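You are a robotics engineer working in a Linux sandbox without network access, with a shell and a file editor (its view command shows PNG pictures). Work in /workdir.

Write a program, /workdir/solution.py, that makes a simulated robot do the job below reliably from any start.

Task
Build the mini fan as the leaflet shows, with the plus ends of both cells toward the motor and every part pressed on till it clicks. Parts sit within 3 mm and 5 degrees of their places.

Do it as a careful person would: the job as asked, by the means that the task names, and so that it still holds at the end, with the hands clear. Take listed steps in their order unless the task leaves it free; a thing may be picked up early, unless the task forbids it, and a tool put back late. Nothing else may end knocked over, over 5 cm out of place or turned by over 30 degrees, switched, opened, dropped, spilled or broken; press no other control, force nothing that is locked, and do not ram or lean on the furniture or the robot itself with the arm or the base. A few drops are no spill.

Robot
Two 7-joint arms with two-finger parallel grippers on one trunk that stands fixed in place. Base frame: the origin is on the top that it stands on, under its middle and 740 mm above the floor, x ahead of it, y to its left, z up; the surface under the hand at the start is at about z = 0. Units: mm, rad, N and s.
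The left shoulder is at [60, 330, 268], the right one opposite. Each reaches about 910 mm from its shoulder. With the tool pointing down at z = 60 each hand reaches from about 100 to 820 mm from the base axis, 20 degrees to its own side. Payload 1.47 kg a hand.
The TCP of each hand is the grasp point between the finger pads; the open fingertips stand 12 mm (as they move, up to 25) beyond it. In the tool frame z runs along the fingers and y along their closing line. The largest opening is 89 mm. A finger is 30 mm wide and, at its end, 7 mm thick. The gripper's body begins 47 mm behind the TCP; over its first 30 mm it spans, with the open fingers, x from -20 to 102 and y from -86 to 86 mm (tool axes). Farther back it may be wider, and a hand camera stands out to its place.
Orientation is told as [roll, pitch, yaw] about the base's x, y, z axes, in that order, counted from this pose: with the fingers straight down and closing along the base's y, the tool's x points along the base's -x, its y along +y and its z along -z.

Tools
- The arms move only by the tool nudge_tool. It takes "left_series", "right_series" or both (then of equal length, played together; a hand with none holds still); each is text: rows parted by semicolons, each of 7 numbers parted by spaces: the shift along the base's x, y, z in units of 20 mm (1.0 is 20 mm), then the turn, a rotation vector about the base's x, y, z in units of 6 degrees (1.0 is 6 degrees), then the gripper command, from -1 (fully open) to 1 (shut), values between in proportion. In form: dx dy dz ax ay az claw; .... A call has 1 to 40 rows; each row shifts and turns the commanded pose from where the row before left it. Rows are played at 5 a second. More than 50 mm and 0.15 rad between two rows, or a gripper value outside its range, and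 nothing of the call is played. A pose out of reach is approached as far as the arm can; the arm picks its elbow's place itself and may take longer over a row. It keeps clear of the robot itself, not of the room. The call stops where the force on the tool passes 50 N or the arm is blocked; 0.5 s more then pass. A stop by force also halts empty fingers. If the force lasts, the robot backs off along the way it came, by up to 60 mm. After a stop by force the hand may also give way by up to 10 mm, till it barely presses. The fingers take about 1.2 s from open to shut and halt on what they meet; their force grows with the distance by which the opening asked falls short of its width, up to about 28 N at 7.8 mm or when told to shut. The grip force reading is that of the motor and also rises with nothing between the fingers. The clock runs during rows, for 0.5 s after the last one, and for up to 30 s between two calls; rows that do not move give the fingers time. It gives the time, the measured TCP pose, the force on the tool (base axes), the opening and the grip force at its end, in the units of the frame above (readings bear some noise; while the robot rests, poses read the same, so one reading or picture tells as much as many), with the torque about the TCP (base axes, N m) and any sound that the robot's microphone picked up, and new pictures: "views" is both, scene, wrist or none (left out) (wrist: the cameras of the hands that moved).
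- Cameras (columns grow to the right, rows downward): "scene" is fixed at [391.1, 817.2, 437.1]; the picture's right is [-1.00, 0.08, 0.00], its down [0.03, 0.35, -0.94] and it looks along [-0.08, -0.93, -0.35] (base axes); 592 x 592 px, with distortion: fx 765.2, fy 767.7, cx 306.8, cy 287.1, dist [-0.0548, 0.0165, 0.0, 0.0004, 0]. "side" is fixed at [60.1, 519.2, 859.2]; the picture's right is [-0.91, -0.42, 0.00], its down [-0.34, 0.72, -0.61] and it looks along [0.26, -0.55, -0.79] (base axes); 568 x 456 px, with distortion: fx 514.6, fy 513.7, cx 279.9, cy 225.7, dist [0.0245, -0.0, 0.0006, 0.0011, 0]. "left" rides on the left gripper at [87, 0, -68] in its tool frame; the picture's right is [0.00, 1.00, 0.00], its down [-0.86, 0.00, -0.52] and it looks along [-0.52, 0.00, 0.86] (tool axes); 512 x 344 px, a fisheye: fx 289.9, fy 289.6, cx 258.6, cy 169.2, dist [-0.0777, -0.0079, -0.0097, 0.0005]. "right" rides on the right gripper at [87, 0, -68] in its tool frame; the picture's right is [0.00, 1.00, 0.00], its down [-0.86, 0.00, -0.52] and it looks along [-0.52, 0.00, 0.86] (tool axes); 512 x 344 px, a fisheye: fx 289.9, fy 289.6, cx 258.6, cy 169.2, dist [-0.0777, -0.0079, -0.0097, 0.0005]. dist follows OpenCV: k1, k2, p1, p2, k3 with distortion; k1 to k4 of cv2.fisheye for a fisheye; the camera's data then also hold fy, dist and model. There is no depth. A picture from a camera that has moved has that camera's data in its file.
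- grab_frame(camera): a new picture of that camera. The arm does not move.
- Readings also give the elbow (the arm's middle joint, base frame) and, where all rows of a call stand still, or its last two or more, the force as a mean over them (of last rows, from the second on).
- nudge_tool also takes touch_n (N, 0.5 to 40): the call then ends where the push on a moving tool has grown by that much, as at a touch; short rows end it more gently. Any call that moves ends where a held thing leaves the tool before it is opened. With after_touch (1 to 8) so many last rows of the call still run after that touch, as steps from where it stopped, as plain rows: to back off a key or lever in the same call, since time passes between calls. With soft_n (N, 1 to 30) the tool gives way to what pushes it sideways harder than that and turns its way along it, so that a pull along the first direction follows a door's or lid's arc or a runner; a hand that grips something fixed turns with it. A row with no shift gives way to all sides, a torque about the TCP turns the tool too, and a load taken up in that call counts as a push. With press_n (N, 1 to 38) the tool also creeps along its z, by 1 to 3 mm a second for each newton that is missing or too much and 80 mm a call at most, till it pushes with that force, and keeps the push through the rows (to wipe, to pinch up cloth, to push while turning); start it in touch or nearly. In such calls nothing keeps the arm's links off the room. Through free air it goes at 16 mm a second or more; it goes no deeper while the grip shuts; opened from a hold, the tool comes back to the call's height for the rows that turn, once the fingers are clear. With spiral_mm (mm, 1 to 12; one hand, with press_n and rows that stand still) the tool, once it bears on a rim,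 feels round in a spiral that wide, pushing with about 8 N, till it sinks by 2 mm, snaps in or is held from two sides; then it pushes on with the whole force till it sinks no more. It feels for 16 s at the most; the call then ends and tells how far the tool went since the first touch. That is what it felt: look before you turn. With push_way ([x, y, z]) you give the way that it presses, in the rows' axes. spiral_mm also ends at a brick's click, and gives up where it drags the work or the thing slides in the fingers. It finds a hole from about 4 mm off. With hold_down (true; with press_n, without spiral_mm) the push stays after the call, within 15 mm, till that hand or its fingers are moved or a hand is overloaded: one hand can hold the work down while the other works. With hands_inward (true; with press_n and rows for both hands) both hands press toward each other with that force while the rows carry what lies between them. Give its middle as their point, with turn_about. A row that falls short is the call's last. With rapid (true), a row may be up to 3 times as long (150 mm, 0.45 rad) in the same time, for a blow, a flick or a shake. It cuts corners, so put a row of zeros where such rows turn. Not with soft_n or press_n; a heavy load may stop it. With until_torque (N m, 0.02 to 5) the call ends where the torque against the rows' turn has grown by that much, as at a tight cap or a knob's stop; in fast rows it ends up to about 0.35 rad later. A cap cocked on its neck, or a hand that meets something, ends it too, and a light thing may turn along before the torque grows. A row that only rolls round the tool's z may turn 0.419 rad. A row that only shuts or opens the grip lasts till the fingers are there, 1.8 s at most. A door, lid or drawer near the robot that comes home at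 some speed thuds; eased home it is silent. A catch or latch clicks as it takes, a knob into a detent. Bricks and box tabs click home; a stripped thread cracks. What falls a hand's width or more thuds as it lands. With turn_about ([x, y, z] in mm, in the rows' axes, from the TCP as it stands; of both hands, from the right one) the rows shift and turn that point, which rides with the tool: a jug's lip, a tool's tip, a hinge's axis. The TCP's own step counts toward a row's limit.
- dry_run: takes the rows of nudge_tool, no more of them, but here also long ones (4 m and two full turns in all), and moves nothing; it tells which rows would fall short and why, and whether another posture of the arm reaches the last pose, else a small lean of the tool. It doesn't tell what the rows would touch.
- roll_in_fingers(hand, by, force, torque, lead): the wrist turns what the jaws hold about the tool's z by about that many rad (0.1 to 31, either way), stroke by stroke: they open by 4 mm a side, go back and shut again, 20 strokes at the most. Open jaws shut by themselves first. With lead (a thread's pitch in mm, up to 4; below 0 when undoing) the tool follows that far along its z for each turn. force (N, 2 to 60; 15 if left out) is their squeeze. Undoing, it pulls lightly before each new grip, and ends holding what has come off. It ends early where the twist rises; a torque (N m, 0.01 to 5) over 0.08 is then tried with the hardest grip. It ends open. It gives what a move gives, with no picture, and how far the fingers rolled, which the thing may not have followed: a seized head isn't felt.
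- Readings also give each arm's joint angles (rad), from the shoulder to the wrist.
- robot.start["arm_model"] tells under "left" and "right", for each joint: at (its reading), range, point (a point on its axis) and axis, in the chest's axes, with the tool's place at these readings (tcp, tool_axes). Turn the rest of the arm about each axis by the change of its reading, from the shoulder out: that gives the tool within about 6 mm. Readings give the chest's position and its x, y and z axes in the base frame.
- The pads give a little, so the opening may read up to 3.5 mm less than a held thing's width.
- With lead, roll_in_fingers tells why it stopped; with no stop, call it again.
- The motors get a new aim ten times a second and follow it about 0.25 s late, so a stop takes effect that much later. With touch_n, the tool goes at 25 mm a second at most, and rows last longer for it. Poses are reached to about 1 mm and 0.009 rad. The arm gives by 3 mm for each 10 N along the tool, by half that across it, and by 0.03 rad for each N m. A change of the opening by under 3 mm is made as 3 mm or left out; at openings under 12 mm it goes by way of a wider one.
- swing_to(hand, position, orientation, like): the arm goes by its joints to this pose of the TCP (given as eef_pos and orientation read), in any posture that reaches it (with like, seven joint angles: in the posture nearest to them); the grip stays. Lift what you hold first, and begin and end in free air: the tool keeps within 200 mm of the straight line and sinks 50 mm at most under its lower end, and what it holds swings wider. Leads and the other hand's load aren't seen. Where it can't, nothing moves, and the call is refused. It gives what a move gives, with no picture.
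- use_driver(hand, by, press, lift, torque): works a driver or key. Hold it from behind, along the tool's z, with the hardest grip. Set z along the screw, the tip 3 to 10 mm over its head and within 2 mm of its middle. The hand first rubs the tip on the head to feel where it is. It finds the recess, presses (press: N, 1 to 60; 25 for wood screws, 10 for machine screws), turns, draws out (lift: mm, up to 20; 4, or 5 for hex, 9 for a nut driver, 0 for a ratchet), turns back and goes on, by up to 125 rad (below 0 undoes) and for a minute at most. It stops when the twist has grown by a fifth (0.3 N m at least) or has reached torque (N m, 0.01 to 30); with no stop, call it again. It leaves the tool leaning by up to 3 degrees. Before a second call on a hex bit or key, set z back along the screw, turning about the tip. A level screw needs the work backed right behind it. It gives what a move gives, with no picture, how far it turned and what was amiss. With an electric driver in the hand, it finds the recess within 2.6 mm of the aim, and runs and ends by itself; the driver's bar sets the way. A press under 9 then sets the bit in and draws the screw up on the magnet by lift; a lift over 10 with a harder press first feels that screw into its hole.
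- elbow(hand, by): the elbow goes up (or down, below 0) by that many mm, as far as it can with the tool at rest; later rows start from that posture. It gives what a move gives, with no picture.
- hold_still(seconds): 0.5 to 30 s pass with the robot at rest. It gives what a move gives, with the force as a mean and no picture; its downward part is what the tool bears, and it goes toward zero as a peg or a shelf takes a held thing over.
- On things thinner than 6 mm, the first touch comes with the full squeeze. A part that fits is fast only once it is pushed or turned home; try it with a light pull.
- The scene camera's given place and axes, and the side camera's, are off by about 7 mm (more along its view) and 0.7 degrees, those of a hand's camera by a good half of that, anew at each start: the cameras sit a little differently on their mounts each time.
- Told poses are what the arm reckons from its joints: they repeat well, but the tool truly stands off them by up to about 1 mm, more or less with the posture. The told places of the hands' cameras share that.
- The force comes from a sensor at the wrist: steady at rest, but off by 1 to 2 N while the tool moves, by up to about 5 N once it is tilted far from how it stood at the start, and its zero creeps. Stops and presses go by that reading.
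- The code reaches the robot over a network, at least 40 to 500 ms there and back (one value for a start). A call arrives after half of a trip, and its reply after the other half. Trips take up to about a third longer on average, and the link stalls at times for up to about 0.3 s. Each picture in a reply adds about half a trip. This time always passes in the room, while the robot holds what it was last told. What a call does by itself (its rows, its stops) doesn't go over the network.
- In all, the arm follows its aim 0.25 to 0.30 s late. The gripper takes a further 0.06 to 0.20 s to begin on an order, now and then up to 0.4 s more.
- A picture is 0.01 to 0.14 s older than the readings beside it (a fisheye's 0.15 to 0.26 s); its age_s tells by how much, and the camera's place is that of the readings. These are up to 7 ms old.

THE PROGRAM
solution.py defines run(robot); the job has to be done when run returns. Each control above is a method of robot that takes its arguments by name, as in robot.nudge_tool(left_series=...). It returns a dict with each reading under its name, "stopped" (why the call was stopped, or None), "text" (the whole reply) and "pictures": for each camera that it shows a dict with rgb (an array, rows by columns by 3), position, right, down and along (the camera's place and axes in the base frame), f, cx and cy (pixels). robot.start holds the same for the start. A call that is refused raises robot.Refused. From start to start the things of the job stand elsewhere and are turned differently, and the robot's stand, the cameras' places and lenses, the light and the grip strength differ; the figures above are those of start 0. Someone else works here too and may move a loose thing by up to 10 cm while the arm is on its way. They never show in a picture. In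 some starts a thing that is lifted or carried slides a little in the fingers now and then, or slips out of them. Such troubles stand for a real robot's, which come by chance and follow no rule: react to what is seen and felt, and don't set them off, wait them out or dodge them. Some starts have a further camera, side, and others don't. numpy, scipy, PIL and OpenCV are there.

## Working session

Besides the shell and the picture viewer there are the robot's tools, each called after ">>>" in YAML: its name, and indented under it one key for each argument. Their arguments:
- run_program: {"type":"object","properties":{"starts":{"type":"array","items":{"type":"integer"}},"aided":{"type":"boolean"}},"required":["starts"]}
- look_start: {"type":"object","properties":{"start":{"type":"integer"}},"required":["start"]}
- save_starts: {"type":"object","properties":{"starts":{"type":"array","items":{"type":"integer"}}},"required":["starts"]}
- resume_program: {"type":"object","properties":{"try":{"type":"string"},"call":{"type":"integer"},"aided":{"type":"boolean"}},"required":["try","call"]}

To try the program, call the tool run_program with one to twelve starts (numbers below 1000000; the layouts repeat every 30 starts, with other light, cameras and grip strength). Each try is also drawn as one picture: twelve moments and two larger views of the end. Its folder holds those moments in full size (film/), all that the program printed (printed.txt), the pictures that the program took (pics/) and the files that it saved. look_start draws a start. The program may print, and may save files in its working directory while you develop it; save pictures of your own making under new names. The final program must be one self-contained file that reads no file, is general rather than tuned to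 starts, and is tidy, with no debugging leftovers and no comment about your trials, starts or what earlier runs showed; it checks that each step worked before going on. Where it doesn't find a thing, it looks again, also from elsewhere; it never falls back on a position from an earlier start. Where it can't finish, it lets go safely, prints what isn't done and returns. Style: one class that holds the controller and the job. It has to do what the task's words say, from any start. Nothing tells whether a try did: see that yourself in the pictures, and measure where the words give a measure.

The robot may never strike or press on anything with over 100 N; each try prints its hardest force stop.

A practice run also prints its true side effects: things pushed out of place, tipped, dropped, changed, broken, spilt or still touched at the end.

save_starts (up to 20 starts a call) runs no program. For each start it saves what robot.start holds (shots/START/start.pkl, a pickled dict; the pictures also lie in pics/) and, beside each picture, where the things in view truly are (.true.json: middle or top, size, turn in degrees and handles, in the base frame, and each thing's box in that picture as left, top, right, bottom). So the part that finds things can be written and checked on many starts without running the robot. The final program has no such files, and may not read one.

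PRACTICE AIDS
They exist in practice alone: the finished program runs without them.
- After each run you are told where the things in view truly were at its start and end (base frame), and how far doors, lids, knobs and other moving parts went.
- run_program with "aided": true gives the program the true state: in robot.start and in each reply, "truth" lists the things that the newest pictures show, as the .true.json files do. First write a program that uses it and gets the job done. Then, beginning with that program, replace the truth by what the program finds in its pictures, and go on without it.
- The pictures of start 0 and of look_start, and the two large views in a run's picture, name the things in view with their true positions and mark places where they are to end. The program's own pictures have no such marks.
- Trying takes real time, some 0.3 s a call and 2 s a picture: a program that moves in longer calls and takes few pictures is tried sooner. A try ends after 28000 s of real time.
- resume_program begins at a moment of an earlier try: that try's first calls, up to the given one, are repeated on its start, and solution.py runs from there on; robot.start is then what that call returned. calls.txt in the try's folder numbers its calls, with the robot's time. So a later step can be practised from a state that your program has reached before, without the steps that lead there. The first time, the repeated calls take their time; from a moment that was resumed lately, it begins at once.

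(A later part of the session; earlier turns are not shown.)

>>> run_program:
  starts: [101,102,103,106,109,110]
  aided: true

```text
start 101: the program ran to its end; ended at 394 s after 266 calls; force stops 0; side effects: none; picture: runs/053_start101/film.png
truly, at the start (base frame, mm): fan motor middle [280.0, -145.0, 42.0], turned -90.0 degrees; guard dish middle [285.0, -220.0, 31.0], turned -90.0 degrees; fan propeller middle [370.0, -140.0, 41.0], turned -90.0 degrees; guard cage middle [385.0, -220.0, 36.0], turned -90.0 degrees; blue cell middle [265.0, 230.0, 32.0], turned -90.0 degrees; blue cell middle [315.0, 230.0, 32.0], turned -90.0 degrees; battery cover middle [420.0, 230.0, 35.0], turned -90.0 degrees; fan stick middle [357.0, 45.0, 38.0], turned -90.0 degrees; mini fan board middle [350.0, 25.0, 21.0], turned -90.0 degrees; mini fan leaflet middle [613.0, 20.0, 133.0], turned -91.0 degrees
truly, at the end (base frame, mm): fan motor middle [280.0, -145.0, 42.0], turned -90.0 degrees; guard dish middle [285.0, -220.0, 31.0], turned -90.0 degrees; fan propeller middle [370.0, -140.0, 41.0], turned -90.0 degrees; guard cage middle [385.0, -220.0, 36.0], turned -90.0 degrees; blue cell middle [361.0, 52.0, 45.0], turned -90.0 degrees; blue cell middle [361.0, 108.0, 44.0], turned -90.0 degrees; battery cover middle [420.0, 230.0, 35.0], turned -90.0 degrees
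Stopped: end of test. Not fitted: cover

start 102: the program ran to its end; ended at 284 s after 243 calls; force stops 0; side effects: none; picture: runs/053_start102/film.png
truly, at the start (base frame, mm): fan motor middle [280.0, -145.0, 42.0], turned -90.0 degrees; guard dish middle [285.0, -220.0, 31.0], turned -90.0 degrees; fan propeller middle [370.0, -140.0, 41.0], turned -90.0 degrees; guard cage middle [385.0, -220.0, 36.0], turned -90.0 degrees; blue cell middle [265.0, 230.0, 32.0], turned -90.0 degrees; blue cell middle [315.0, 230.0, 32.0], turned -90.0 degrees; battery cover middle [420.0, 230.0, 35.0], turned -90.0 degrees; fan stick middle [357.0, 45.0, 38.0], turned -90.0 degrees; mini fan board middle [350.0, 25.0, 21.0], turned -90.0 degrees; mini fan leaflet middle [625.0, 76.0, 133.0], turned -89.0 degrees
truly, at the end (base frame, mm): fan motor middle [280.0, -145.0, 42.0], turned -90.0 degrees; guard dish middle [285.0, -220.0, 31.0], turned -90.0 degrees; fan propeller middle [370.0, -140.0, 41.0], turned -90.0 degrees; guard cage middle [385.0, -220.0, 36.0], turned -90.0 degrees; blue cell middle [359.0, 52.0, 44.0], turned -90.0 degrees; blue cell middle [359.0, 108.0, 45.0], turned -90.0 degrees; battery cover middle [420.0, 230.0, 35.0], turned -90.0 degrees
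Stopped: end of test. Not fitted: cover

start 103: the program ran to its end; ended at 374 s after 288 calls; force stops 0; side effects: none; picture: runs/053_start103/film.png
truly, at the start (base frame, mm): fan motor middle [230.0, -145.0, 42.0], turned -90.0 degrees; guard dish middle [235.0, -220.0, 31.0], turned -90.0 degrees; fan propeller middle [320.0, -140.0, 41.0], turned -90.0 degrees; guard cage middle [335.0, -220.0, 36.0], turned -90.0 degrees; blue cell middle [215.0, 230.0, 32.0], turned -90.0 degrees; blue cell middle [265.0, 230.0, 32.0], turned -90.0 degrees; battery cover middle [370.0, 230.0, 35.0], turned -90.0 degrees; mini fan leaflet middle [571.0, 36.0, 133.0], turned -89.0 degrees; fan stick middle [307.0, 45.0, 38.0], turned -90.0 degrees; mini fan board middle [300.0, 25.0, 21.0], turned -90.0 degrees
truly, at the end (base frame, mm): fan motor middle [230.0, -145.0, 42.0], turned -90.0 degrees; guard dish middle [235.0, -220.0, 31.0], turned -90.0 degrees; fan propeller middle [320.0, -140.0, 41.0], turned -90.0 degrees; guard cage middle [335.0, -220.0, 36.0], turned -90.0 degrees; blue cell middle [309.0, 52.0, 45.0], turned -90.0 degrees; blue cell middle [309.0, 108.0, 45.0], turned -90.0 degrees; battery cover middle [370.0, 230.0, 35.0], turned -90.0 degrees
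Stopped: end of test. Not fitted: cover

start 106: the program ran to its end; ended at 559 s after 460 calls; force stops 0; side effects: none; picture: runs/053_start106/film.png
truly, at the start (base frame, mm): fan motor middle [280.0, -145.0, 42.0], turned -90.0 degrees; guard dish middle [285.0, -220.0, 31.0], turned -90.0 degrees; fan propeller middle [370.0, -140.0, 41.0], turned -90.0 degrees; guard cage middle [385.0, -220.0, 36.0], turned -90.0 degrees; blue cell middle [265.0, 230.0, 32.0], turned -90.0 degrees; blue cell middle [315.0, 230.0, 32.0], turned -90.0 degrees; battery cover middle [420.0, 230.0, 35.0], turned -90.0 degrees; fan stick middle [357.0, 45.0, 38.0], turned -90.0 degrees; mini fan board middle [350.0, 25.0, 21.0], turned -90.0 degrees; mini fan leaflet middle [620.0, 63.0, 133.0], turned -91.0 degrees
truly, at the end (base frame, mm): fan motor middle [280.0, -145.0, 42.0], turned -90.0 degrees; guard dish middle [285.0, -220.0, 31.0], turned -90.0 degrees; fan propeller middle [370.0, -140.0, 41.0], turned -90.0 degrees; guard cage middle [385.0, -220.0, 36.0], turned -90.0 degrees; blue cell middle [299.0, 78.0, 49.0], turned -90.0 degrees; blue cell middle [431.0, -1.0, 32.0], turned -90.0 degrees; battery cover middle [420.0, 230.0, 35.0], turned -90.0 degrees
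Stopped: practice limit. Not fitted: first cell, second cell, cover

start 109: the program ran to its end; ended at 330 s after 288 calls; force stops 0; side effects: none; picture: runs/053_start109/film.png
truly, at the start (base frame, mm): fan motor middle [280.0, -145.0, 42.0], turned -90.0 degrees; guard dish middle [285.0, -220.0, 31.0], turned -90.0 degrees; fan propeller middle [370.0, -140.0, 41.0], turned -90.0 degrees; guard cage middle [385.0, -220.0, 36.0], turned -90.0 degrees; blue cell middle [265.0, 230.0, 32.0], turned -90.0 degrees; blue cell middle [315.0, 230.0, 32.0], turned -90.0 degrees; battery cover middle [420.0, 230.0, 35.0], turned -90.0 degrees; fan stick middle [357.0, 45.0, 38.0], turned -90.0 degrees; mini fan board middle [350.0, 25.0, 21.0], turned -90.0 degrees; mini fan leaflet middle [615.0, -14.0, 133.0], turned -90.0 degrees
truly, at the end (base frame, mm): fan motor middle [280.0, -145.0, 42.0], turned -90.0 degrees; guard dish middle [285.0, -220.0, 31.0], turned -90.0 degrees; fan propeller middle [370.0, -140.0, 41.0], turned -90.0 degrees; guard cage middle [385.0, -220.0, 36.0], turned -90.0 degrees; blue cell middle [360.0, 52.0, 45.0], turned -90.0 degrees; blue cell middle [360.0, 108.0, 44.0], turned -90.0 degrees; battery cover middle [420.0, 230.0, 35.0], turned -90.0 degrees
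Stopped: end of test. Not fitted: cover

start 110: the program ran to its end; ended at 280 s after 245 calls; force stops 0; side effects: none; picture: runs/053_start110/film.png
truly, at the start (base frame, mm): fan motor middle [280.0, -145.0, 42.0], turned -90.0 degrees; guard dish middle [285.0, -220.0, 31.0], turned -90.0 degrees; fan propeller middle [370.0, -140.0, 41.0], turned -90.0 degrees; guard cage middle [385.0, -220.0, 36.0], turned -90.0 degrees; blue cell middle [265.0, 230.0, 32.0], turned -90.0 degrees; blue cell middle [315.0, 230.0, 32.0], turned -90.0 degrees; battery cover middle [420.0, 230.0, 35.0], turned -90.0 degrees; fan stick middle [357.0, 45.0, 38.0], turned -90.0 degrees; mini fan board middle [350.0, 25.0, 21.0], turned -90.0 degrees; mini fan leaflet middle [619.0, 31.0, 133.0], turned -89.0 degrees
truly, at the end (base frame, mm): fan motor middle [280.0, -145.0, 42.0], turned -90.0 degrees; guard dish middle [285.0, -220.0, 31.0], turned -90.0 degrees; fan propeller middle [370.0, -140.0, 41.0], turned -90.0 degrees; guard cage middle [385.0, -220.0, 36.0], turned -90.0 degrees; blue cell middle [360.0, 50.0, 45.0], turned -90.0 degrees; blue cell middle [361.0, 106.0, 45.0], turned -90.0 degrees; battery cover middle [420.0, 230.0, 35.0], turned -90.0 degrees
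Stopped: end of test. Not fitted: cover
```

```bash
cd /workdir && cp dev/main.py solution.py; for s in 101 102 103 106 109 110; do echo "== $s"; sed -n '/SPOILED/,$p' runs/053_start$s/log.txt | grep -E "SPOILED|locate| pick |set_down|insert|build_in| land|press " | sed -E 's/^[0-9.]+ +//; s/(first|second) cell//g; s/\[view,view\] blob[^=]*//; s/np.float64//g' | cut -c1-130; done
```

```text
== 101
SPOILED [(4.100796882817827), 0.26985463472458115, 0]
locate  => [,P(360.0,52.4,50.7|-0.0,-12.8,-89.6)] 
pick  P(360.0,52.4,50.7|-0.0,-12.8,-89.6) => True P(-1.2,0.4,-20.5|0.0,-0.7,180.0) P(359.6,57.3,71.5|-0.1,12.7,90.4) w14.0 True
insert  => True 
press  => None 
build_in  => None 
locate  => [,P(314.5,230.7,32.0|-0.0,-0.0,-89.6)] 
pick  P(314.5,230.7,32.0|-0.0,-0.0,-89.6) => True P(-0.6,0.1,-21.9|-0.0,-0.2,-180.0) P(314.6,231.0,53.9|-0.3,-0.1,90.1) w14.0 True
SPOILED [(7.176155931548842), 0.40130754131940805, 0]
locate  => [,P(359.3,104.0,51.0|0.0,-17.3,-90.0)] 
pick  P(359.3,104.0,51.0|0.0,-17.3,-90.0) => True P(-1.1,0.6,-20.3|-0.0,-1.0,-180.0) P(359.5,110.5,71.5|0.1,17.4,89.9) w14.0 True
insert  => True 
build_in  => None 
== 102
SPOILED [(-4.076021780281179), -0.6321236777277814, 0]
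locate  => [,P(359.0,49.3,50.6|-0.0,15.5,-88.7)] 
pick  P(359.0,49.3,50.6|-0.0,15.5,-88.7) => True P(0.2,0.7,-21.5|0.0,1.2,-179.9) P(359.3,43.6,71.2|0.2,-15.1,91.4) w14.0 True
insert  => True 
build_in  => None 
locate  => [,P(314.3,229.1,32.3|-0.0,-0.0,-89.8)] 
pick  P(314.3,229.1,32.3|-0.0,-0.0,-89.8) => True P(-0.7,0.3,-21.7|-0.0,-0.2,-179.9) P(314.7,229.6,54.0|-0.1,-0.1,90.4) w14.0 True
SPOILED [(-7.678836921247254), 0.8492590783804006, 0]
locate  => [,P(359.7,111.4,50.8|0.0,18.8,-92.1)] 
pick  P(359.7,111.4,50.8|0.0,18.8,-92.1) => True P(-0.6,0.7,-21.4|-0.0,-1.2,-179.9) P(359.7,104.7,71.5|0.0,-18.7,87.8) w14.0 True
insert  => True 
build_in  => None 
== 103
SPOILED [(5.201969551110601), 0.45123876552144937, 0]
locate  => [,P(307.9,52.8,50.4|0.0,-12.7,-89.8)] 
pick  P(307.9,52.8,50.4|0.0,-12.7,-89.8) => True P(-1.0,1.4,-20.0|-0.0,-0.7,-179.9) P(308.4,57.0,71.8|0.0,12.7,89.9) w14.0 True
insert  => True 
press  => None 
build_in  => None 
locate  => [,P(263.4,230.8,32.2|0.0,-0.0,-90.1)] 
pick  P(263.4,230.8,32.2|0.0,-0.0,-90.1) => True P(0.3,1.1,-21.9|-0.0,-0.1,-180.0) P(263.6,231.1,54.1|-0.1,-0.1,90.0) w14.0 True
SPOILED [(-5.378993713460397), -0.025396883516213276, 0]
locate  => [,P(308.3,108.4,49.4|-0.0,16.4,-89.8)] 
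pick  P(308.3,108.4,49.4|-0.0,16.4,-89.8) => True P(-0.4,1.3,-20.1|-0.0,-1.0,-179.9) P(308.6,102.2,70.0|-0.1,-16.5,90.1) w14.0 Tru
insert  => True 
press  => None 
build_in  => None 
== 106
SPOILED [(3.3535842134209073), -0.9848686060783163, 0]
locate  => [,P(360.4,52.3,50.1|-0.0,-13.6,-90.5)] 
pick  P(360.4,52.3,50.1|-0.0,-13.6,-90.5) => True P(-0.6,-0.7,-21.1|-0.0,-0.3,-179.9) P(360.6,57.4,71.3|-0.1,13.8,89.6) w13.9 True
set_down  => None 
insert  => False 
locate  => [,P(315.8,231.0,32.4|-0.0,-0.0,-90.2)] 
pick  P(315.8,231.0,32.4|-0.0,-0.0,-90.2) => True P(0.1,-0.7,-21.3|0.0,0.1,-179.9) P(316.1,231.0,53.7|-0.0,0.1,89.9) w13.9 True
insert  => False 
locate  => [,P(298.6,227.6,32.4|0.0,-0.0,-93.4)] 
pick  P(298.6,227.6,32.4|0.0,-0.0,-93.4) => True P(-0.2,-1.0,-21.7|-0.0,-0.1,-179.9) P(298.5,228.0,54.1|0.3,-0.1,86.7) w13.9 True
insert  => True 
press  => None 
locate  => [,P(361.5,51.5,32.4|-0.0,-0.0,-89.9)] 
pick  P(361.5,51.5,32.4|-0.0,-0.0,-89.9) => True P(-20.8,-0.9,-25.5|-0.0,0.2,180.0) P(361.8,71.8,57.8|-0.1,0.3,90.0) w12.8 False
set_down  => None 
locate  => [,P(367.8,50.7,32.4|0.0,0.0,-91.6)] 
pick  P(367.8,50.7,32.4|0.0,0.0,-91.6) => True P(-18.7,-0.8,-25.0|0.0,-0.1,179.9) P(367.3,68.9,57.5|0.1,-0.1,88.4) w13.3 False
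set_down  => None 
locate  => [,P(367.1,50.0,32.4|0.0,-0.0,-94.6)] 
pick  P(367.1,50.0,32.4|0.0,-0.0,-94.6) => True P(-21.5,-0.8,-25.0|0.0,-0.3,180.0) P(368.1,71.0,57.5|0.2,-0.2,85.2) w13.3 False
set_down  => None 
locate  => [,P(365.7,49.6,32.4|-0.0,-0.0,-89.8)] 
land P(365.6,70.6,53.9|0.0,0.0,90.2) => False 
pick  P(365.7,49.6,32.4|-0.0,-0.0,-89.8) => False EMPTY
locate  => [,P(365.6,49.7,32.4|-0.0,-0.0,-89.9)] 
pick  P(365.6,49.7,32.4|-0.0,-0.0,-89.9) => True P(-1.5,1.1,-22.5|-0.5,0.4,-90.7) P(367.1,48.3,54.9|-0.4,-0.5,0.3) w50.5 False
set_down  => None 
locate  => [,P(426.0,72.6,32.4|-0.0,0.0,-89.2)] 
pick  P(426.0,72.6,32.4|-0.0,0.0,-89.2) => True P(-0.2,-0.6,-22.1|0.0,0.1,-179.9) P(426.5,72.5,54.5|-0.0,0.1,91.1) w13.9 True
set_down  => None 
== 109
SPOILED [(6.884308592369671), 0.6255548666126594, 0]
locate  => [,P(353.3,41.3,52.2|-0.0,-21.2,-81.5)] 
pick  P(353.3,41.3,52.2|-0.0,-21.2,-81.5) => True P(-0.6,0.4,-21.6|0.0,0.1,-180.0) P(352.4,49.4,72.3|0.0,21.3,98.4) w14.0 True
insert  => True 
press  => None 
build_in  => None 
locate  => [,P(314.4,231.1,32.1|-0.0,-0.0,-89.8)] 
pick  P(314.4,231.1,32.1|-0.0,-0.0,-89.8) => True P(-0.2,0.4,-21.5|-0.0,-0.0,-180.0) P(314.7,231.4,53.6|0.1,0.0,90.5) w14.0 True
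SPOILED [(4.504189112064298), 0.22128833398172, 0]
locate  => [,P(360.5,103.7,51.1|0.0,-18.0,-89.3)] 
pick  P(360.5,103.7,51.1|0.0,-18.0,-89.3) => True P(-1.5,0.8,-21.0|-0.0,-0.0,-179.9) P(360.9,111.1,71.3|-0.1,18.1,90.7) w14.0 True
insert  => True 
press  => None 
build_in  => None 
== 110
SPOILED [(7.29367029418378), -0.1870315194069414, 0]
locate  => [,P(360.1,45.5,51.2|0.0,-18.0,-90.7)] 
pick  P(360.1,45.5,51.2|0.0,-18.0,-90.7) => True P(-0.6,-0.9,-21.3|-0.0,-0.3,-180.0) P(360.9,52.6,71.1|0.2,17.9,89.2) w13.9 True
insert  => True 
build_in  => None 
locate  => [,P(315.5,229.1,31.9|0.0,-0.0,-89.9)] 
pick  P(315.5,229.1,31.9|0.0,-0.0,-89.9) => True P(0.0,-1.0,-21.3|0.0,0.2,180.0) P(315.0,229.1,53.2|-0.3,0.3,90.1) w13.9 True
SPOILED [(-8.342224592268071), 0.617042749070752, 0]
locate  => [,P(362.1,111.0,50.3|0.0,17.7,-92.1)] 
pick  P(362.1,111.0,50.3|0.0,17.7,-92.1) => True P(0.6,-0.7,-21.6|0.0,0.1,180.0) P(361.8,104.4,70.6|0.3,-17.6,88.0) w13.9 True
insert  => True 
build_in  => None 
```

```bash
cd /workdir; ls; ls runs | tail -20; ls runs/053_start106; wc -l dev/main.py; cat runs/053_start106/log.txt | head -150
```

```text
__pycache__
cal.pkl
corr0.npy
dev
m1.png
m2.png
m3.png
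m4.png
m_side.png
pics
runs
seq37.txt
seq39.txt
shots
show_truth.py
show_truth2.py
solution.py
start0
t.py
t2.py
t3.py
t4.py
t5.py
t6.py
t7.py
t8.py
t9.py
vc0.pkl
051_start101
051_start102
051_start104
051_start106
051_start107
051_start108
051_start109
051_start110
052_start101
052_start102
052_start104
052_start106
052_start108
052_start109
053_start101
053_start102
053_start103
053_start106
053_start109
053_start110
calls.txt
data.pkl
film
film.png
log.txt
pics
printed.txt
solution.py
1116 dev/main.py
1.2    swing left [0.909, -0.604, -0.323, 2.215, -0.182, 1.506, -2.489] -> [-0.527, -0.695, -0.037, 2.3, -0.017, 1.532, -2.126] [290.0, 480.1, 345.1]
5.4    swing right [1.412, -0.433, -0.717, 2.005, -0.281, 1.473, -2.374] -> [-0.524, -0.689, -0.038, 2.299, -0.021, 1.534, -2.124] [290.1, -480.3, 345.2]
8.5    swing left [-0.527, -0.693, -0.037, 2.3, -0.019, 1.532, -2.126] -> [0.981, -0.464, -0.056, 2.276, -0.026, 1.332, -2.206] [270.2, 59.3, 299.9]
13.0    pic 0 0_overview [([280.0, -145.0, 42.0], -90.0, 0, 25.0)]
13.0 sight_stick view => P(358.0,81.0,25.0|0.0,0.0,-90.0) 
13.0    swing left [0.979, -0.469, -0.056, 2.281, -0.024, 1.328, -2.208] -> [0.632, -0.051, -0.115, 2.306, -0.005, 0.885, -1.049] [432.9, 118.2, 160.4]
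33.9    pic 1 0_feel_board [([280.0, -145.0, 42.0], -90.0, 0, 25.0)]
33.9 feel_board [428.0, 121.0, 25.0] => None 25.44
36.8    pic 2 0_calibrate [([280.0, -145.0, 42.0], -90.0, 0, 25.0)]
36.8 adjust 4 => [0.03, 0.06, 0.08, 0.06] P(357.9,77.9,25.4|0.0,0.0,-90.4) [-0.0, -0.93, 5.21, 0.04, -0.0, -0.0]
41.8    pic 3 0_calibrate [([280.0, -145.0, 42.0], -90.0, 0, 25.0)]
41.8 adjust 8 => [0.07, 0.06, 0.11, 0.09, 0.09, 0.09, 0.23, 0.11] P(361.5,80.0,25.4|0.0,0.0,-90.4) [-3.86, 0.55, 6.34, -0.05, 0.05, 0.06]
44.6    pic 4 0_calibrate [([280.0, -145.0, 42.0], -90.0, 0, 25.0)]
44.6 adjust 12 => [0.11, 0.08, 0.16, 0.1, 0.09, 0.08, 0.2, 0.1, 0.04, 0.03, 0.07, 0.24] P(361.5,80.0,25.4|0.0,0.0,-90.2) [-4.36, 0.41, 6.49, -0.09, 0.26, 0.07]
49.7    pic 5 0_calibrate [([280.0, -145.0, 42.0], -90.0, 0, 25.0)]
49.7 adjust 16 => [0.18, 0.17, 0.07, 0.08, 0.13, 0.13, 0.15, 0.14, 0.07, 0.06, 0.07, 0.36, 0.09, 0.13, 0.27, 0.16] P(361.5,79.9,25.4|0.0,0.0,-90.3) [-4.07, 0.52, 6.43, -0.05, 0.15, 0.07]
54.8    pic 6 0_calibrate [([280.0, -145.0, 42.0], -90.0, 0, 25.0)]
54.8 adjust 20 => [0.22, 0.17, 0.09, 0.09, 0.07, 0.08, 0.15, 0.16, 0.11, 0.07, 0.07, 0.27, 0.11, 0.08, 0.33, 0.27, 0.26, 0.07, 0.13, 0.17] P(361.5,79.9,25.4|0.0,0.0,-90.2) [-4.29, 0.55, 6.47, -0.04, 0.25, 0.05]
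57.6    pic 7 0_calibrate [([280.0, -145.0, 42.0], -90.0, 0, 25.0)]
57.6 adjust 24 => [0.21, 0.2, 0.11, 0.2, 0.13, 0.08, 0.21, 0.09, 0.17, 0.16, 0.2, 0.25, 0.17, 0.02, 0.37, 0.3, 0.35, 0.1, 0.08, 0.05, 0.26, 0.38, 0.19, 0.13] P(361.5,80.0,25.4|0.0,0.0,-90.1) [-4.38, 0.48, 6.52, -0.09, 0.29, -0.04]
57.6 adjust 24 => [0.22, 0.21, 0.08, 0.17, 0.14, 0.1, 0.21, 0.09, 0.2, 0.17, 0.21, 0.22, 0.21, 0.02, 0.37, 0.29, 0.32, 0.08, 0.08, 0.05, 0.26, 0.37, 0.19, 0.14] P(361.5,80.0,25.4|0.0,0.0,-90.1) [-4.54, 0.48, 6.53, -0.09, 0.37, -0.07]
61.5    swing left [0.323, -0.202, 0.276, 1.915, 0.056, 1.419, -2.562] -> [-0.527, -0.693, -0.037, 2.3, -0.021, 1.532, -2.124] [289.5, 481.1, 345.0]
63.4    swing right [-0.522, -0.691, -0.038, 2.299, -0.021, 1.534, -2.122] -> [0.984, -0.464, -0.058, 2.276, -0.03, 1.332, -2.199] [269.9, -59.2, 299.6]
67.9    pic 8 0_overview [([280.0, -145.0, 42.0], -90.0, 0, 25.0)]
67.9 sight_stick view => P(354.5,74.0,25.0|0.0,0.0,-90.0) 
67.9    swing right [0.983, -0.466, -0.058, 2.278, -0.028, 1.33, -2.201] -> [0.805, 0.237, -0.03, 1.95, 0.007, 0.956, -0.798] [431.3, 34.4, 159.4]
89.3    pic 9 0_feel_board [([280.0, -145.0, 42.0], -90.0, 0, 25.0)]
89.3 feel_board [424.5, 34.0, 25.0] => None 25.44
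92.2    pic 10 0_calibrate [([280.0, -145.0, 42.0], -90.0, 0, 25.0)]
92.2 adjust 4 => [0.11, 0.12, 0.07, 0.09] P(353.4,81.1,25.4|0.0,0.0,-90.0) [0.04, -0.3, 2.47, -0.09, 0.0, 0.0]
97.2    pic 11 0_calibrate [([280.0, -145.0, 42.0], -90.0, 0, 25.0)]
97.2 adjust 8 => [0.11, 0.11, 0.07, 0.08, 0.13, 0.12, 0.27, 0.15] P(360.1,79.4,25.4|0.0,0.0,-89.9) [6.42, 0.97, 3.36, -0.14, 0.12, 0.04]
100.0    pic 12 0_calibrate [([280.0, -145.0, 42.0], -90.0, 0, 25.0)]
100.0 adjust 12 => [0.16, 0.08, 0.07, 0.06, 0.13, 0.13, 0.26, 0.2, 0.07, 0.1, 0.06, 0.12] P(360.1,79.5,25.4|0.0,0.0,-89.7) [6.39, 0.71, 3.42, -0.2, 0.2, -0.16]
105.1    pic 13 0_calibrate [([280.0, -145.0, 42.0], -90.0, 0, 25.0)]
105.1 adjust 16 => [0.14, 0.22, 0.28, 0.29, 0.26, 0.06, 0.31, 0.26, 0.31, 0.26, 0.14, 0.17, 0.3, 0.3, 0.03, 0.12] P(360.2,79.6,25.4|0.0,0.0,-89.6) [5.23, 0.54, 3.22, -0.25, 0.64, -0.15]
110.1    pic 14 0_calibrate [([280.0, -145.0, 42.0], -90.0, 0, 25.0)]
110.1 adjust 20 => [0.3, 0.35, 0.44, 0.45, 0.28, 0.03, 0.4, 0.3, 0.18, 0.14, 0.05, 0.08, 0.29, 0.27, 0.13, 0.1, 0.06, 0.09, 0.25, 0.33] P(360.3,79.6,25.4|0.0,0.0,-89.7) [5.68, 0.44, 3.24, -0.27, 0.44, -0.1]
113.0    pic 15 0_calibrate [([280.0, -145.0, 42.0], -90.0, 0, 25.0)]
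113.0 adjust 24 => [0.13, 0.19, 0.26, 0.25, 0.37, 0.18, 0.56, 0.44, 0.2, 0.28, 0.15, 0.16, 0.32, 0.3, 0.18, 0.16, 0.16, 0.19, 0.32, 0.44, 0.13, 0.12, 0.4, 0.2] P(360.2,79.6,25.4|0.0,0.0,-89.8) [5.73, 0.42, 3.28, -0.29, 0.42, 0.02]
113.0 adjust 24 => [0.11, 0.19, 0.25, 0.25, 0.36, 0.16, 0.55, 0.43, 0.21, 0.28, 0.15, 0.16, 0.32, 0.3, 0.19, 0.17, 0.17, 0.19, 0.33, 0.46, 0.13, 0.13, 0.4, 0.2] P(360.2,79.6,25.4|0.0,0.0,-89.8) [5.62, 0.39, 3.27, -0.3, 0.47, -0.0]
113.0 sight first cell view => [blob[264.0, 246.0]40x16,blob[314.0, 246.0]40x18] 
116.8    swing right [0.412, 0.223, 0.546, 1.466, -0.115, 1.484, -2.194] -> [-0.525, -0.693, -0.037, 2.299, -0.021, 1.536, -2.122] [289.2, -480.0, 345.3]
118.9    swing left [-0.525, -0.693, -0.035, 2.3, -0.023, 1.534, -2.124] -> [0.983, -0.466, -0.059, 2.278, -0.026, 1.332, -2.208] [269.8, 59.5, 300.0]
123.5    pic 16 4_overview [([265.0, 230.0, 32.0], -90.0, 2, 25.0), ([315.0, 230.0, 32.0], -90.0, 2, 25.0)]
123.5    swing left [0.983, -0.466, -0.059, 2.278, -0.026, 1.332, -2.208] -> [0.81, -0.168, -0.117, 2.428, -0.023, 0.885, -0.859] [361.6, 80.2, 160.1]
129.6    pic 17 4_inspect [([265.0, 230.0, 32.0], -90.0, 2, 25.0), ([315.0, 230.0, 32.0], -90.0, 2, 25.0)]
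129.6 adjust 4 => [0.08, 0.13, 0.08, 0.03] P(361.8,79.9,25.4|0.0,0.0,-90.1) [-4.54, 0.48, 6.53, -0.09, 0.37, -0.07]
131.2    swing left [0.817, -0.141, -0.093, 2.402, -0.023, 0.876, -0.829] -> [0.593, -0.873, -0.476, 2.916, -0.414, 1.072, -1.091] [292.9, 297.6, 145.2]
134.0    pic 18 4_survey [([265.0, 230.0, 32.0], -90.0, 2, 25.0), ([315.0, 230.0, 32.0], -90.0, 2, 25.0)]
134.0 sight first cell view => [blob[317.0, 238.0]42x15,blob[267.0, 238.0]40x15] 
137.1    pic 19 4_survey [([263.0, 143.0, 32.0], -90.0, 9, 24.0), ([315.0, 230.0, 32.0], -90.0, 2, 25.0)]
137.1 match first cell [view,view] blob[267.0, 238.0]40x15 => [P(265.9,231.3,32.4|-0.0,-0.0,-90.2),0.48] 
137.1 locate first cell [view,view] blob[267.0, 238.0]40x15 => None 
139.2    swing left [0.744, -0.855, -0.333, 2.89, -0.276, 1.098, -0.925] -> [0.988, -0.466, -0.061, 2.276, -0.03, 1.332, -2.204] [269.8, 59.1, 300.7]
143.4    pic 20 4_overview [([263.0, 143.0, 32.0], -90.0, 9, 24.0), ([315.0, 230.0, 32.0], -90.0, 2, 25.0)]
143.4 sight first cell view => [blob[265.0, 151.0]41x15,blob[316.0, 239.0]41x16] 
143.4    swing left [0.988, -0.468, -0.063, 2.278, -0.028, 1.328, -2.204] -> [0.038, -0.855, 0.525, 2.897, 0.445, 1.075, -1.389] [264.9, 206.5, 144.8]
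146.7    pic 21 4_survey [([263.0, 143.0, 32.0], -90.0, 9, 24.0), ([315.0, 230.0, 32.0], -90.0, 2, 25.0)]
146.7 sight first cell view => [blob[317.0, 241.0]41x15,blob[266.0, 151.0]41x14] 
149.7    pic 22 4_survey [([263.0, 143.0, 32.0], -90.0, 9, 24.0), ([315.0, 230.0, 32.0], -90.0, 2, 25.0)]
149.7 match first cell [view,view] blob[266.0, 151.0]41x14 => [P(264.3,143.5,32.4|-0.0,-0.0,-90.7),0.95] 
149.7 locate first cell [view,view] blob[266.0, 151.0]41x14 => [first cell,P(264.3,143.5,32.4|-0.0,-0.0,-90.7)] 
157.3    pic 23 4_pick [([263.0, 143.0, 32.0], -90.0, 9, 24.0), ([315.0, 230.0, 32.0], -90.0, 2, 25.0)]
157.3 fit first cell [view] P(264.3,143.5,32.4|-0.0,-0.0,-90.7) [3,3,0.05,0.00,0.00,0.10] => [P(264.1,143.4,32.4|-0.0,-0.0,-90.5),0.97] 
160.0    pic 24 4_pick [([264.0, 143.0, 32.0], -90.0, 10, 24.0), ([315.0, 230.0, 32.0], -90.0, 2, 25.0)]
160.0 fit first cell [view] P(264.1,143.4,32.4|-0.1,-0.0,-90.4) [3.0, 3.0, 0.05, 0.0, 0.0, 0.0] => [P(264.7,143.3,32.4|-0.1,-0.0,-90.3),0.95] 
160.0 fit first cell [view] P(264.7,143.3,32.4|-0.1,-0.0,-90.3) [3,0.50,3,0.00,0.15,0.00] => [P(264.6,143.7,31.8|-0.1,-0.5,-90.3),0.96] 
160.0 pick first cell P(264.3,143.5,32.4|-0.0,-0.0,-90.7) => True P(-0.3,-1.0,-20.6|0.0,0.2,-179.9) P(263.7,143.6,53.0|0.1,0.2,89.6) w13.9 True
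167.3 SPOILED [np.float64(3.3535842134209073), -0.9848686060783163, 0]
169.0    swing left [-0.297, -0.209, 1.023, 2.363, 0.232, 0.901, -1.007] -> [0.983, -0.468, -0.058, 2.279, -0.028, 1.328, -2.206] [270.0, 59.7, 299.6]
174.1    pic 25 4_overview [([359.0, 51.0, 50.0], -90.0, 37, 34.0), ([315.0, 230.0, 32.0], -90.0, 2, 25.0)]
174.1 sight first cell view => [blob[371.0, 59.0]43x20,blob[317.0, 240.0]41x15] 
174.1    swing left [0.981, -0.466, -0.058, 2.279, -0.028, 1.328, -2.206] -> [0.777, -0.187, -0.168, 2.494, -0.047, 0.833, -0.922] [371.6, 114.3, 145.5]
177.7    pic 26 4_survey [([359.0, 51.0, 50.0], -90.0, 37, 34.0), ([315.0, 230.0, 32.0], -90.0, 2, 25.0)]
177.7 sight first cell view => [blob[360.0, 63.0]43x17,blob[317.0, 244.0]44x15] 
180.7    pic 27 4_survey [([359.0, 51.0, 50.0], -90.0, 37, 34.0), ([315.0, 230.0, 32.0], -90.0, 2, 25.0)]
180.7 match first cell [view,view] blob[360.0, 63.0]43x17 => [P(360.4,52.3,50.1|-0.0,-13.6,-90.5),0.94] 
180.7 locate first cell [view,view] blob[360.0, 63.0]43x17 => [first cell,P(360.4,52.3,50.1|-0.0,-13.6,-90.5)] 
180.7 sits first cell P(360.4,52.3,50.1|-0.0,-13.6,-90.5) => False 
188.4    pic 28 4_pick [([359.0, 51.0, 50.0], -90.0, 37, 34.0), ([315.0, 230.0, 32.0], -90.0, 2, 25.0)]
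188.4 fit first cell [view] P(360.4,52.3,50.1|-0.0,-13.6,-90.5) [3,2,3,0.04,0.15,0.15] => [P(360.4,51.5,51.1|-0.0,-14.5,-90.4),0.95] 
191.2    pic 29 4_pick [([360.0, 51.0, 50.0], -90.0, 39, 35.0), ([315.0, 230.0, 32.0], -90.0, 2, 25.0)]
191.2 fit first cell [view] P(360.4,51.5,51.1|0.1,-14.5,-90.4) [3.0, 2.0, 3.0, 0.0, 0.15, 0.0] => [P(361.4,51.8,51.0|0.1,-14.2,-90.3),0.94] 
191.2 fit first cell [view] P(361.4,51.8,51.0|0.1,-14.2,-90.3) [3,0.50,3,0.00,0.15,0.00] => [P(361.3,51.8,51.1|0.1,-14.0,-90.2),0.94] 
191.2 pick first cell P(360.4,52.3,50.1|-0.0,-13.6,-90.5) => True P(-0.6,-0.7,-21.1|-0.0,-0.3,-179.9) P(360.6,57.4,71.3|-0.1,13.8,89.6) w13.9 True
195.4    pic 30 4_check_hold [([361.0, 52.0, 71.0], -90.0, 36, 61.0), ([315.0, 230.0, 32.0], -90.0, 2, 25.0)]
195.4 fit first cell [view] P(361.9,52.4,72.4|-0.1,0.3,-90.1) [3,0.50,3,0.00,0.15,0.00] [24,16,10,7,5,3] => [P(361.8,52.5,71.7|-0.1,-0.8,-90.0),0.95] 
195.4 check_hold  => None P(-0.6,-0.7,-21.1|-0.0,-0.3,-179.9) P(361.2,52.8,93.4|0.1,-0.5,89.7) w13.9 True
201.5 push first cell P(361.0,52.4,65.8|0.0,-0.3,89.8) 22 => 16.81 16.9:3(0.3,-0.1|0,1|-0.17,0.16) 16.8:5(0.4,-0.1|-0,2|-0.21,0.18) 16.9:-0
205.2    pic 31 4_check_hold [([361.0, 51.0, 66.0], -90.0, 36, 56.0), ([315.0, 230.0, 32.0], -90.0, 2, 25.0)]
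205.2 fit first cell [view] P(361.7,51.6,66.8|-0.1,0.3,-90.1) [3,0.50,3,0.00,0.15,0.00] [24,16,10,7,5,3] => [P(361.7,51.8,66.0|-0.1,-0.8,-90.0),0.93] 
205.2 check_hold  => None P(-0.6,-0.7,-21.1|-0.0,-0.3,-179.9) P(361.0,52.0,87.8|0.1,-0.5,89.7) w13.9 True
210.1 push first cell P(361.0,52.4,65.8|0.0,-0.3,89.8) 22 => 16.51 16.6:4(0.3,-0.6|-1,1|-0.10,0.18) 16.5:3(0.2,-0.6|0,0|-0.11,0.15) 16.5:5(0.3,-0.7|-0,1|-0.15,0.16) 16.6:1
213.8    pic 32 4_check_hold [([361.0, 50.0, 66.0], -90.0, 36, 56.0), ([315.0, 230.0, 32.0], -90.0, 2, 25.0)]
213.8 fit first cell [view] P(362.0,50.6,67.3|0.4,0.2,-90.1) [3,0.50,3,0.00,0.15,0.00] [24,16,10,7,5,3] => [P(361.9,50.9,66.7|0.4,-0.8,-90.1),0.94] 
213.8 check_hold  => None P(-0.6,-0.7,-21.1|-0.0,-0.3,-179.9) P(361.1,51.1,88.3|-0.4,-0.5,89.7) w13.9 True
217.0 push first cell P(361.0,51.1,65.8|0.0,-0.3,89.8) 22 => 16.71 16.7:4(0.3,-0.6|-1,1|-0.10,0.14) 16.8:1
220.6    pic 33 4_check_hold [([360.0, 53.0, 67.0], -90.0, 36, 56.0), ([315.0, 230.0, 32.0], -90.0, 2, 25.0)]
220.6 fit first cell [view] P(361.3,53.2,67.5|-0.1,-0.2,-90.2) [3,0.50,3,0.00,0.15,0.00] [24,16,10,7,5,3] => [P(361.2,53.3,66.7|-0.1,-1.4,-90.1),0.93] 
220.6 check_hold  => None P(-0.6,-0.7,-21.1|-0.0,-0.3,-179.9) P(360.6,53.8,88.5|0.1,0.0,89.7) w13.9 True
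225.8 push first cell P(361.0,53.7,65.8|0.0,-0.3,89.8) 22 => 16.61 16.6:5(0.1,0.5|-2,2|-0.22,0.15) 15.0:-3(-0.3,1.8|-0,1|-0.04,0.07)
229.4    pic 34 4_check_hold [([362.0, 51.0, 67.0], -90.0, 36, 57.0), ([315.0, 230.0, 32.0], -90.0, 2, 25.0)]
229.4 fit first cell [view] P(362.8,51.3,67.9|-0.1,0.3,-90.2) [3,0.50,3,0.00,0.15,0.00] [24,16,10,7,5,3] => [P(362.8,51.4,67.3|-0.1,-0.9,-90.1),0.94] 
229.4 check_hold  => None P(-0.6,-0.7,-21.1|-0.0,-0.3,-179.9) P(362.1,51.7,88.9|0.1,-0.5,89.7) w13.9 True
234.4 push first cell P(362.3,52.4,65.8|0.0,-0.3,89.8) 22 => 16.61 16.6:5(0.8,-0.0|-0,2|-0.16,0.10) 16.7:1(0.5,-0.1|1,1|-0.10,0.07)
238.1    pic 35 4_check_hold [([360.0, 51.0, 67.0], -90.0, 36, 57.0), ([315.0, 230.0, 32.0], -90.0, 2, 25.0)]
238.1 fit first cell [view] P(361.0,51.7,67.7|-0.1,0.3,-89.6) [3,0.50,3,0.00,0.15,0.00] [24,16,10,7,5,3] => [P(361.0,51.8,66.9|-0.1,-0.9,-89.6),0.94] 
238.1 check_hold  => None P(-0.6,-0.7,-21.1|-0.0,-0.3,-179.9) P(360.3,52.1,88.7|0.1,-0.5,90.2) w13.9 True
242.2 push first cell P(359.7,52.4,65.8|0.0,-0.3,89.8) 22 => 16.81 16.8:5(-0.0,-0.2|-2,2|-0.17,0.14) 16.8:0
245.8    pic 36 4_check_hold [([361.0, 49.0, 66.0], -90.0, 36, 56.0), ([315.0, 230.0, 32.0], -90.0, 2, 25.0)]
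245.8 fit first cell [view] P(361.9,49.5,67.3|-0.1,0.2,-90.2) [3,0.50,3,0.00,0.15,0.00] [24,16,10,7,5,3] => [P(361.8,49.6,66.5|-0.1,-0.9,-90.1),0.94] 
245.8 check_hold  => None P(-0.6,-0.7,-21.1|-0.0,-0.3,-179.9) P(361.2,50.0,88.3|0.1,-0.4,89.7) w13.9 True
250.8 push first cell P(361.0,49.8,65.8|0.0,-0.3,89.8) 22 => 16.61 16.6:4(-0.3,-0.2|-2,0|-0.18,0.11) 16.7:0
254.5    pic 37 4_check_hold [([362.0, 54.0, 67.0], -90.0, 36, 57.0), ([315.0, 230.0, 32.0], -90.0, 2, 25.0)]
254.5 fit first cell [view] P(362.4,54.4,67.6|-0.2,0.3,-90.2) [3,0.50,3,0.00,0.15,0.00] [24,16,10,7,5,3] => [P(362.3,54.4,67.0|-0.2,-1.0,-90.1),0.94] 
254.5 check_hold  => None P(-0.6,-0.7,-21.1|-0.0,-0.3,-179.9) P(361.8,54.8,88.6|0.2,-0.5,89.7) w13.9 True
262.2 push first cell P(361.0,55.0,65.8|0.0,-0.3,89.8) 22 => 9.61 14.5:0 13.4:0 11.6:2(0.2,-0.0|-0,1|-0.08,0.08) 10.4:0 9.6:4(-0.3,0.2|-1,2|-0.02,0.12) 9.6:4(-0.4,0.2|1,-0|0.00,0.05) 9.6:1
265.3    !! nudge_tool stopped in row 6 (left hand): the force on the tool changed by as much as was asked; the commanded pose now lies on the row's line, as far along as the tool got
269.8 set_down  => None 
269.8 insert first cell => False 
272.8    swing left [0.915, -0.332, -0.099, 2.578, -0.047, 0.897, -0.724] -> [0.983, -0.469, -0.059, 2.281, -0.026, 1.328, -2.206] [269.8, 60.1, 300.1]
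278.1    pic 38 4_overview [([299.0, 78.0, 49.0], -90.0, 36, 39.0), ([315.0, 230.0, 32.0], -90.0, 3, 25.0)]
278.1 sight first cell view => [blob[317.0, 239.0]41x15,blob[307.0, 87.0]44x18] 
278.1    swing left [0.983, -0.469, -0.059, 2.279, -0.026, 1.328, -2.206] -> [0.588, -0.726, -0.466, 2.848, -0.361, 0.998, -1.138] [316.8, 294.5, 145.7]
281.5    pic 39 4_survey [([299.0, 78.0, 49.0], -90.0, 36, 39.0), ([315.0, 230.0, 32.0], -90.0, 3, 25.0)]
281.5 sight first cell view => [blob[317.0, 239.0]41x15] 
284.5    pic 40 4_survey [([299.0, 78.0, 49.0], -90.0, 36, 39.0), ([315.0, 230.0, 32.0], -90.0, 3, 25.0)]
284.5 match first cell [view,view] blob[317.0, 239.0]41x15 => [P(315.8,231.0,32.4|-0.0,-0.0,-90.2),0.96] 
284.5 locate first cell [view,view] blob[317.0, 239.0]41x15 => [first cell,P(315.8,231.0,32.4|-0.0,-0.0,-90.2)] 
284.5 sits first cell P(315.8,231.0,32.4|-0.0,-0.0,-90.2) => False 
290.9    pic 41 4_pick [([299.0, 78.0, 49.0], -90.0, 36, 39.0), ([315.0, 230.0, 32.0], -90.0, 3, 25.0)]
290.9 fit first cell [view] P(315.8,231.0,32.4|-0.0,-0.0,-90.2) [3,3,0.05,0.00,0.00,0.10] => [P(315.7,230.7,32.4|0.0,-0.0,-90.1),0.94] 
293.7    pic 42 4_pick [([299.0, 78.0, 49.0], -90.0, 36, 39.0), ([316.0, 230.0, 33.0], -90.0, 2, 25.0)]
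293.7 fit first cell [view] P(315.7,230.7,32.4|0.0,-0.0,-90.1) [3.0, 3.0, 0.05, 0.0, 0.0, 0.0] => [P(316.8,231.0,32.4|-0.0,-0.0,-90.0),0.92] 
293.7 fit first cell [view] P(316.8,231.0,32.4|-0.0,-0.0,-90.0) [3,0.50,3,0.00,0.15,0.00] => [P(316.8,231.0,32.4|-0.0,-0.4,-90.0),0.93] 
293.7 pick first cell P(315.8,231.0,32.4|-0.0,-0.0,-90.2) => True P(0.1,-0.7,-21.3|0.0,0.1,-179.9) P(316.1,231.0,53.7|-0.0,0.1,89.9) w13.9 True
293.7    !! nudge_tool stopped in row 5 (left hand): the held thing left the tool; the commanded pose is now the measured one
295.6 insert first cell => False 
298.7    swing left [0.714, -0.653, -0.347, 2.784, -0.243, 0.997, -1.005] -> [0.991, -0.466, -0.065, 2.276, -0.031, 1.333, -2.203] [270.0, 59.7, 300.2]
304.1    pic 43 4_overview [([299.0, 78.0, 49.0], -90.0, 36, 39.0), ([298.0, 227.0, 32.0], -93.0, 133, 22.0)]
304.1 sight first cell view => [blob[300.0, 235.0]41x16,blob[308.0, 87.0]43x18] 
304.1    swing left [0.991, -0.466, -0.065, 2.276, -0.03, 1.333, -2.203] -> [0.606, -0.812, -0.466, 2.892, -0.384, 1.04, -1.093] [300.5, 290.8, 145.1]
307.5    pic 44 4_survey [([299.0, 78.0, 49.0], -90.0, 36, 39.0), ([298.0, 227.0, 32.0], -93.0, 133, 22.0)]
307.5 sight first cell view => [blob[300.0, 235.0]42x16] 
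310.6    pic 45 4_survey [([299.0, 78.0, 49.0], -90.0, 36, 39.0), ([298.0, 227.0, 32.0], -93.0, 133, 22.0)]
310.6 match first cell [view,view] blob[300.0, 235.0]42x16 => [P(298.6,227.6,32.4|0.0,-0.0,-93.4),0.95] 
310.6 locate first cell [view,view] blob[300.0, 235.0]42x16 => [first cell,P(298.6,227.6,32.4|0.0,-0.0,-93.4)] 
310.6 sits first cell P(298.6,227.6,32.4|0.0,-0.0,-93.4) => False 
316.9    pic 46 4_pick [([299.0, 78.0, 49.0], -90.0, 36, 39.0), ([298.0, 227.0, 32.0], -93.0, 133, 22.0)]
```

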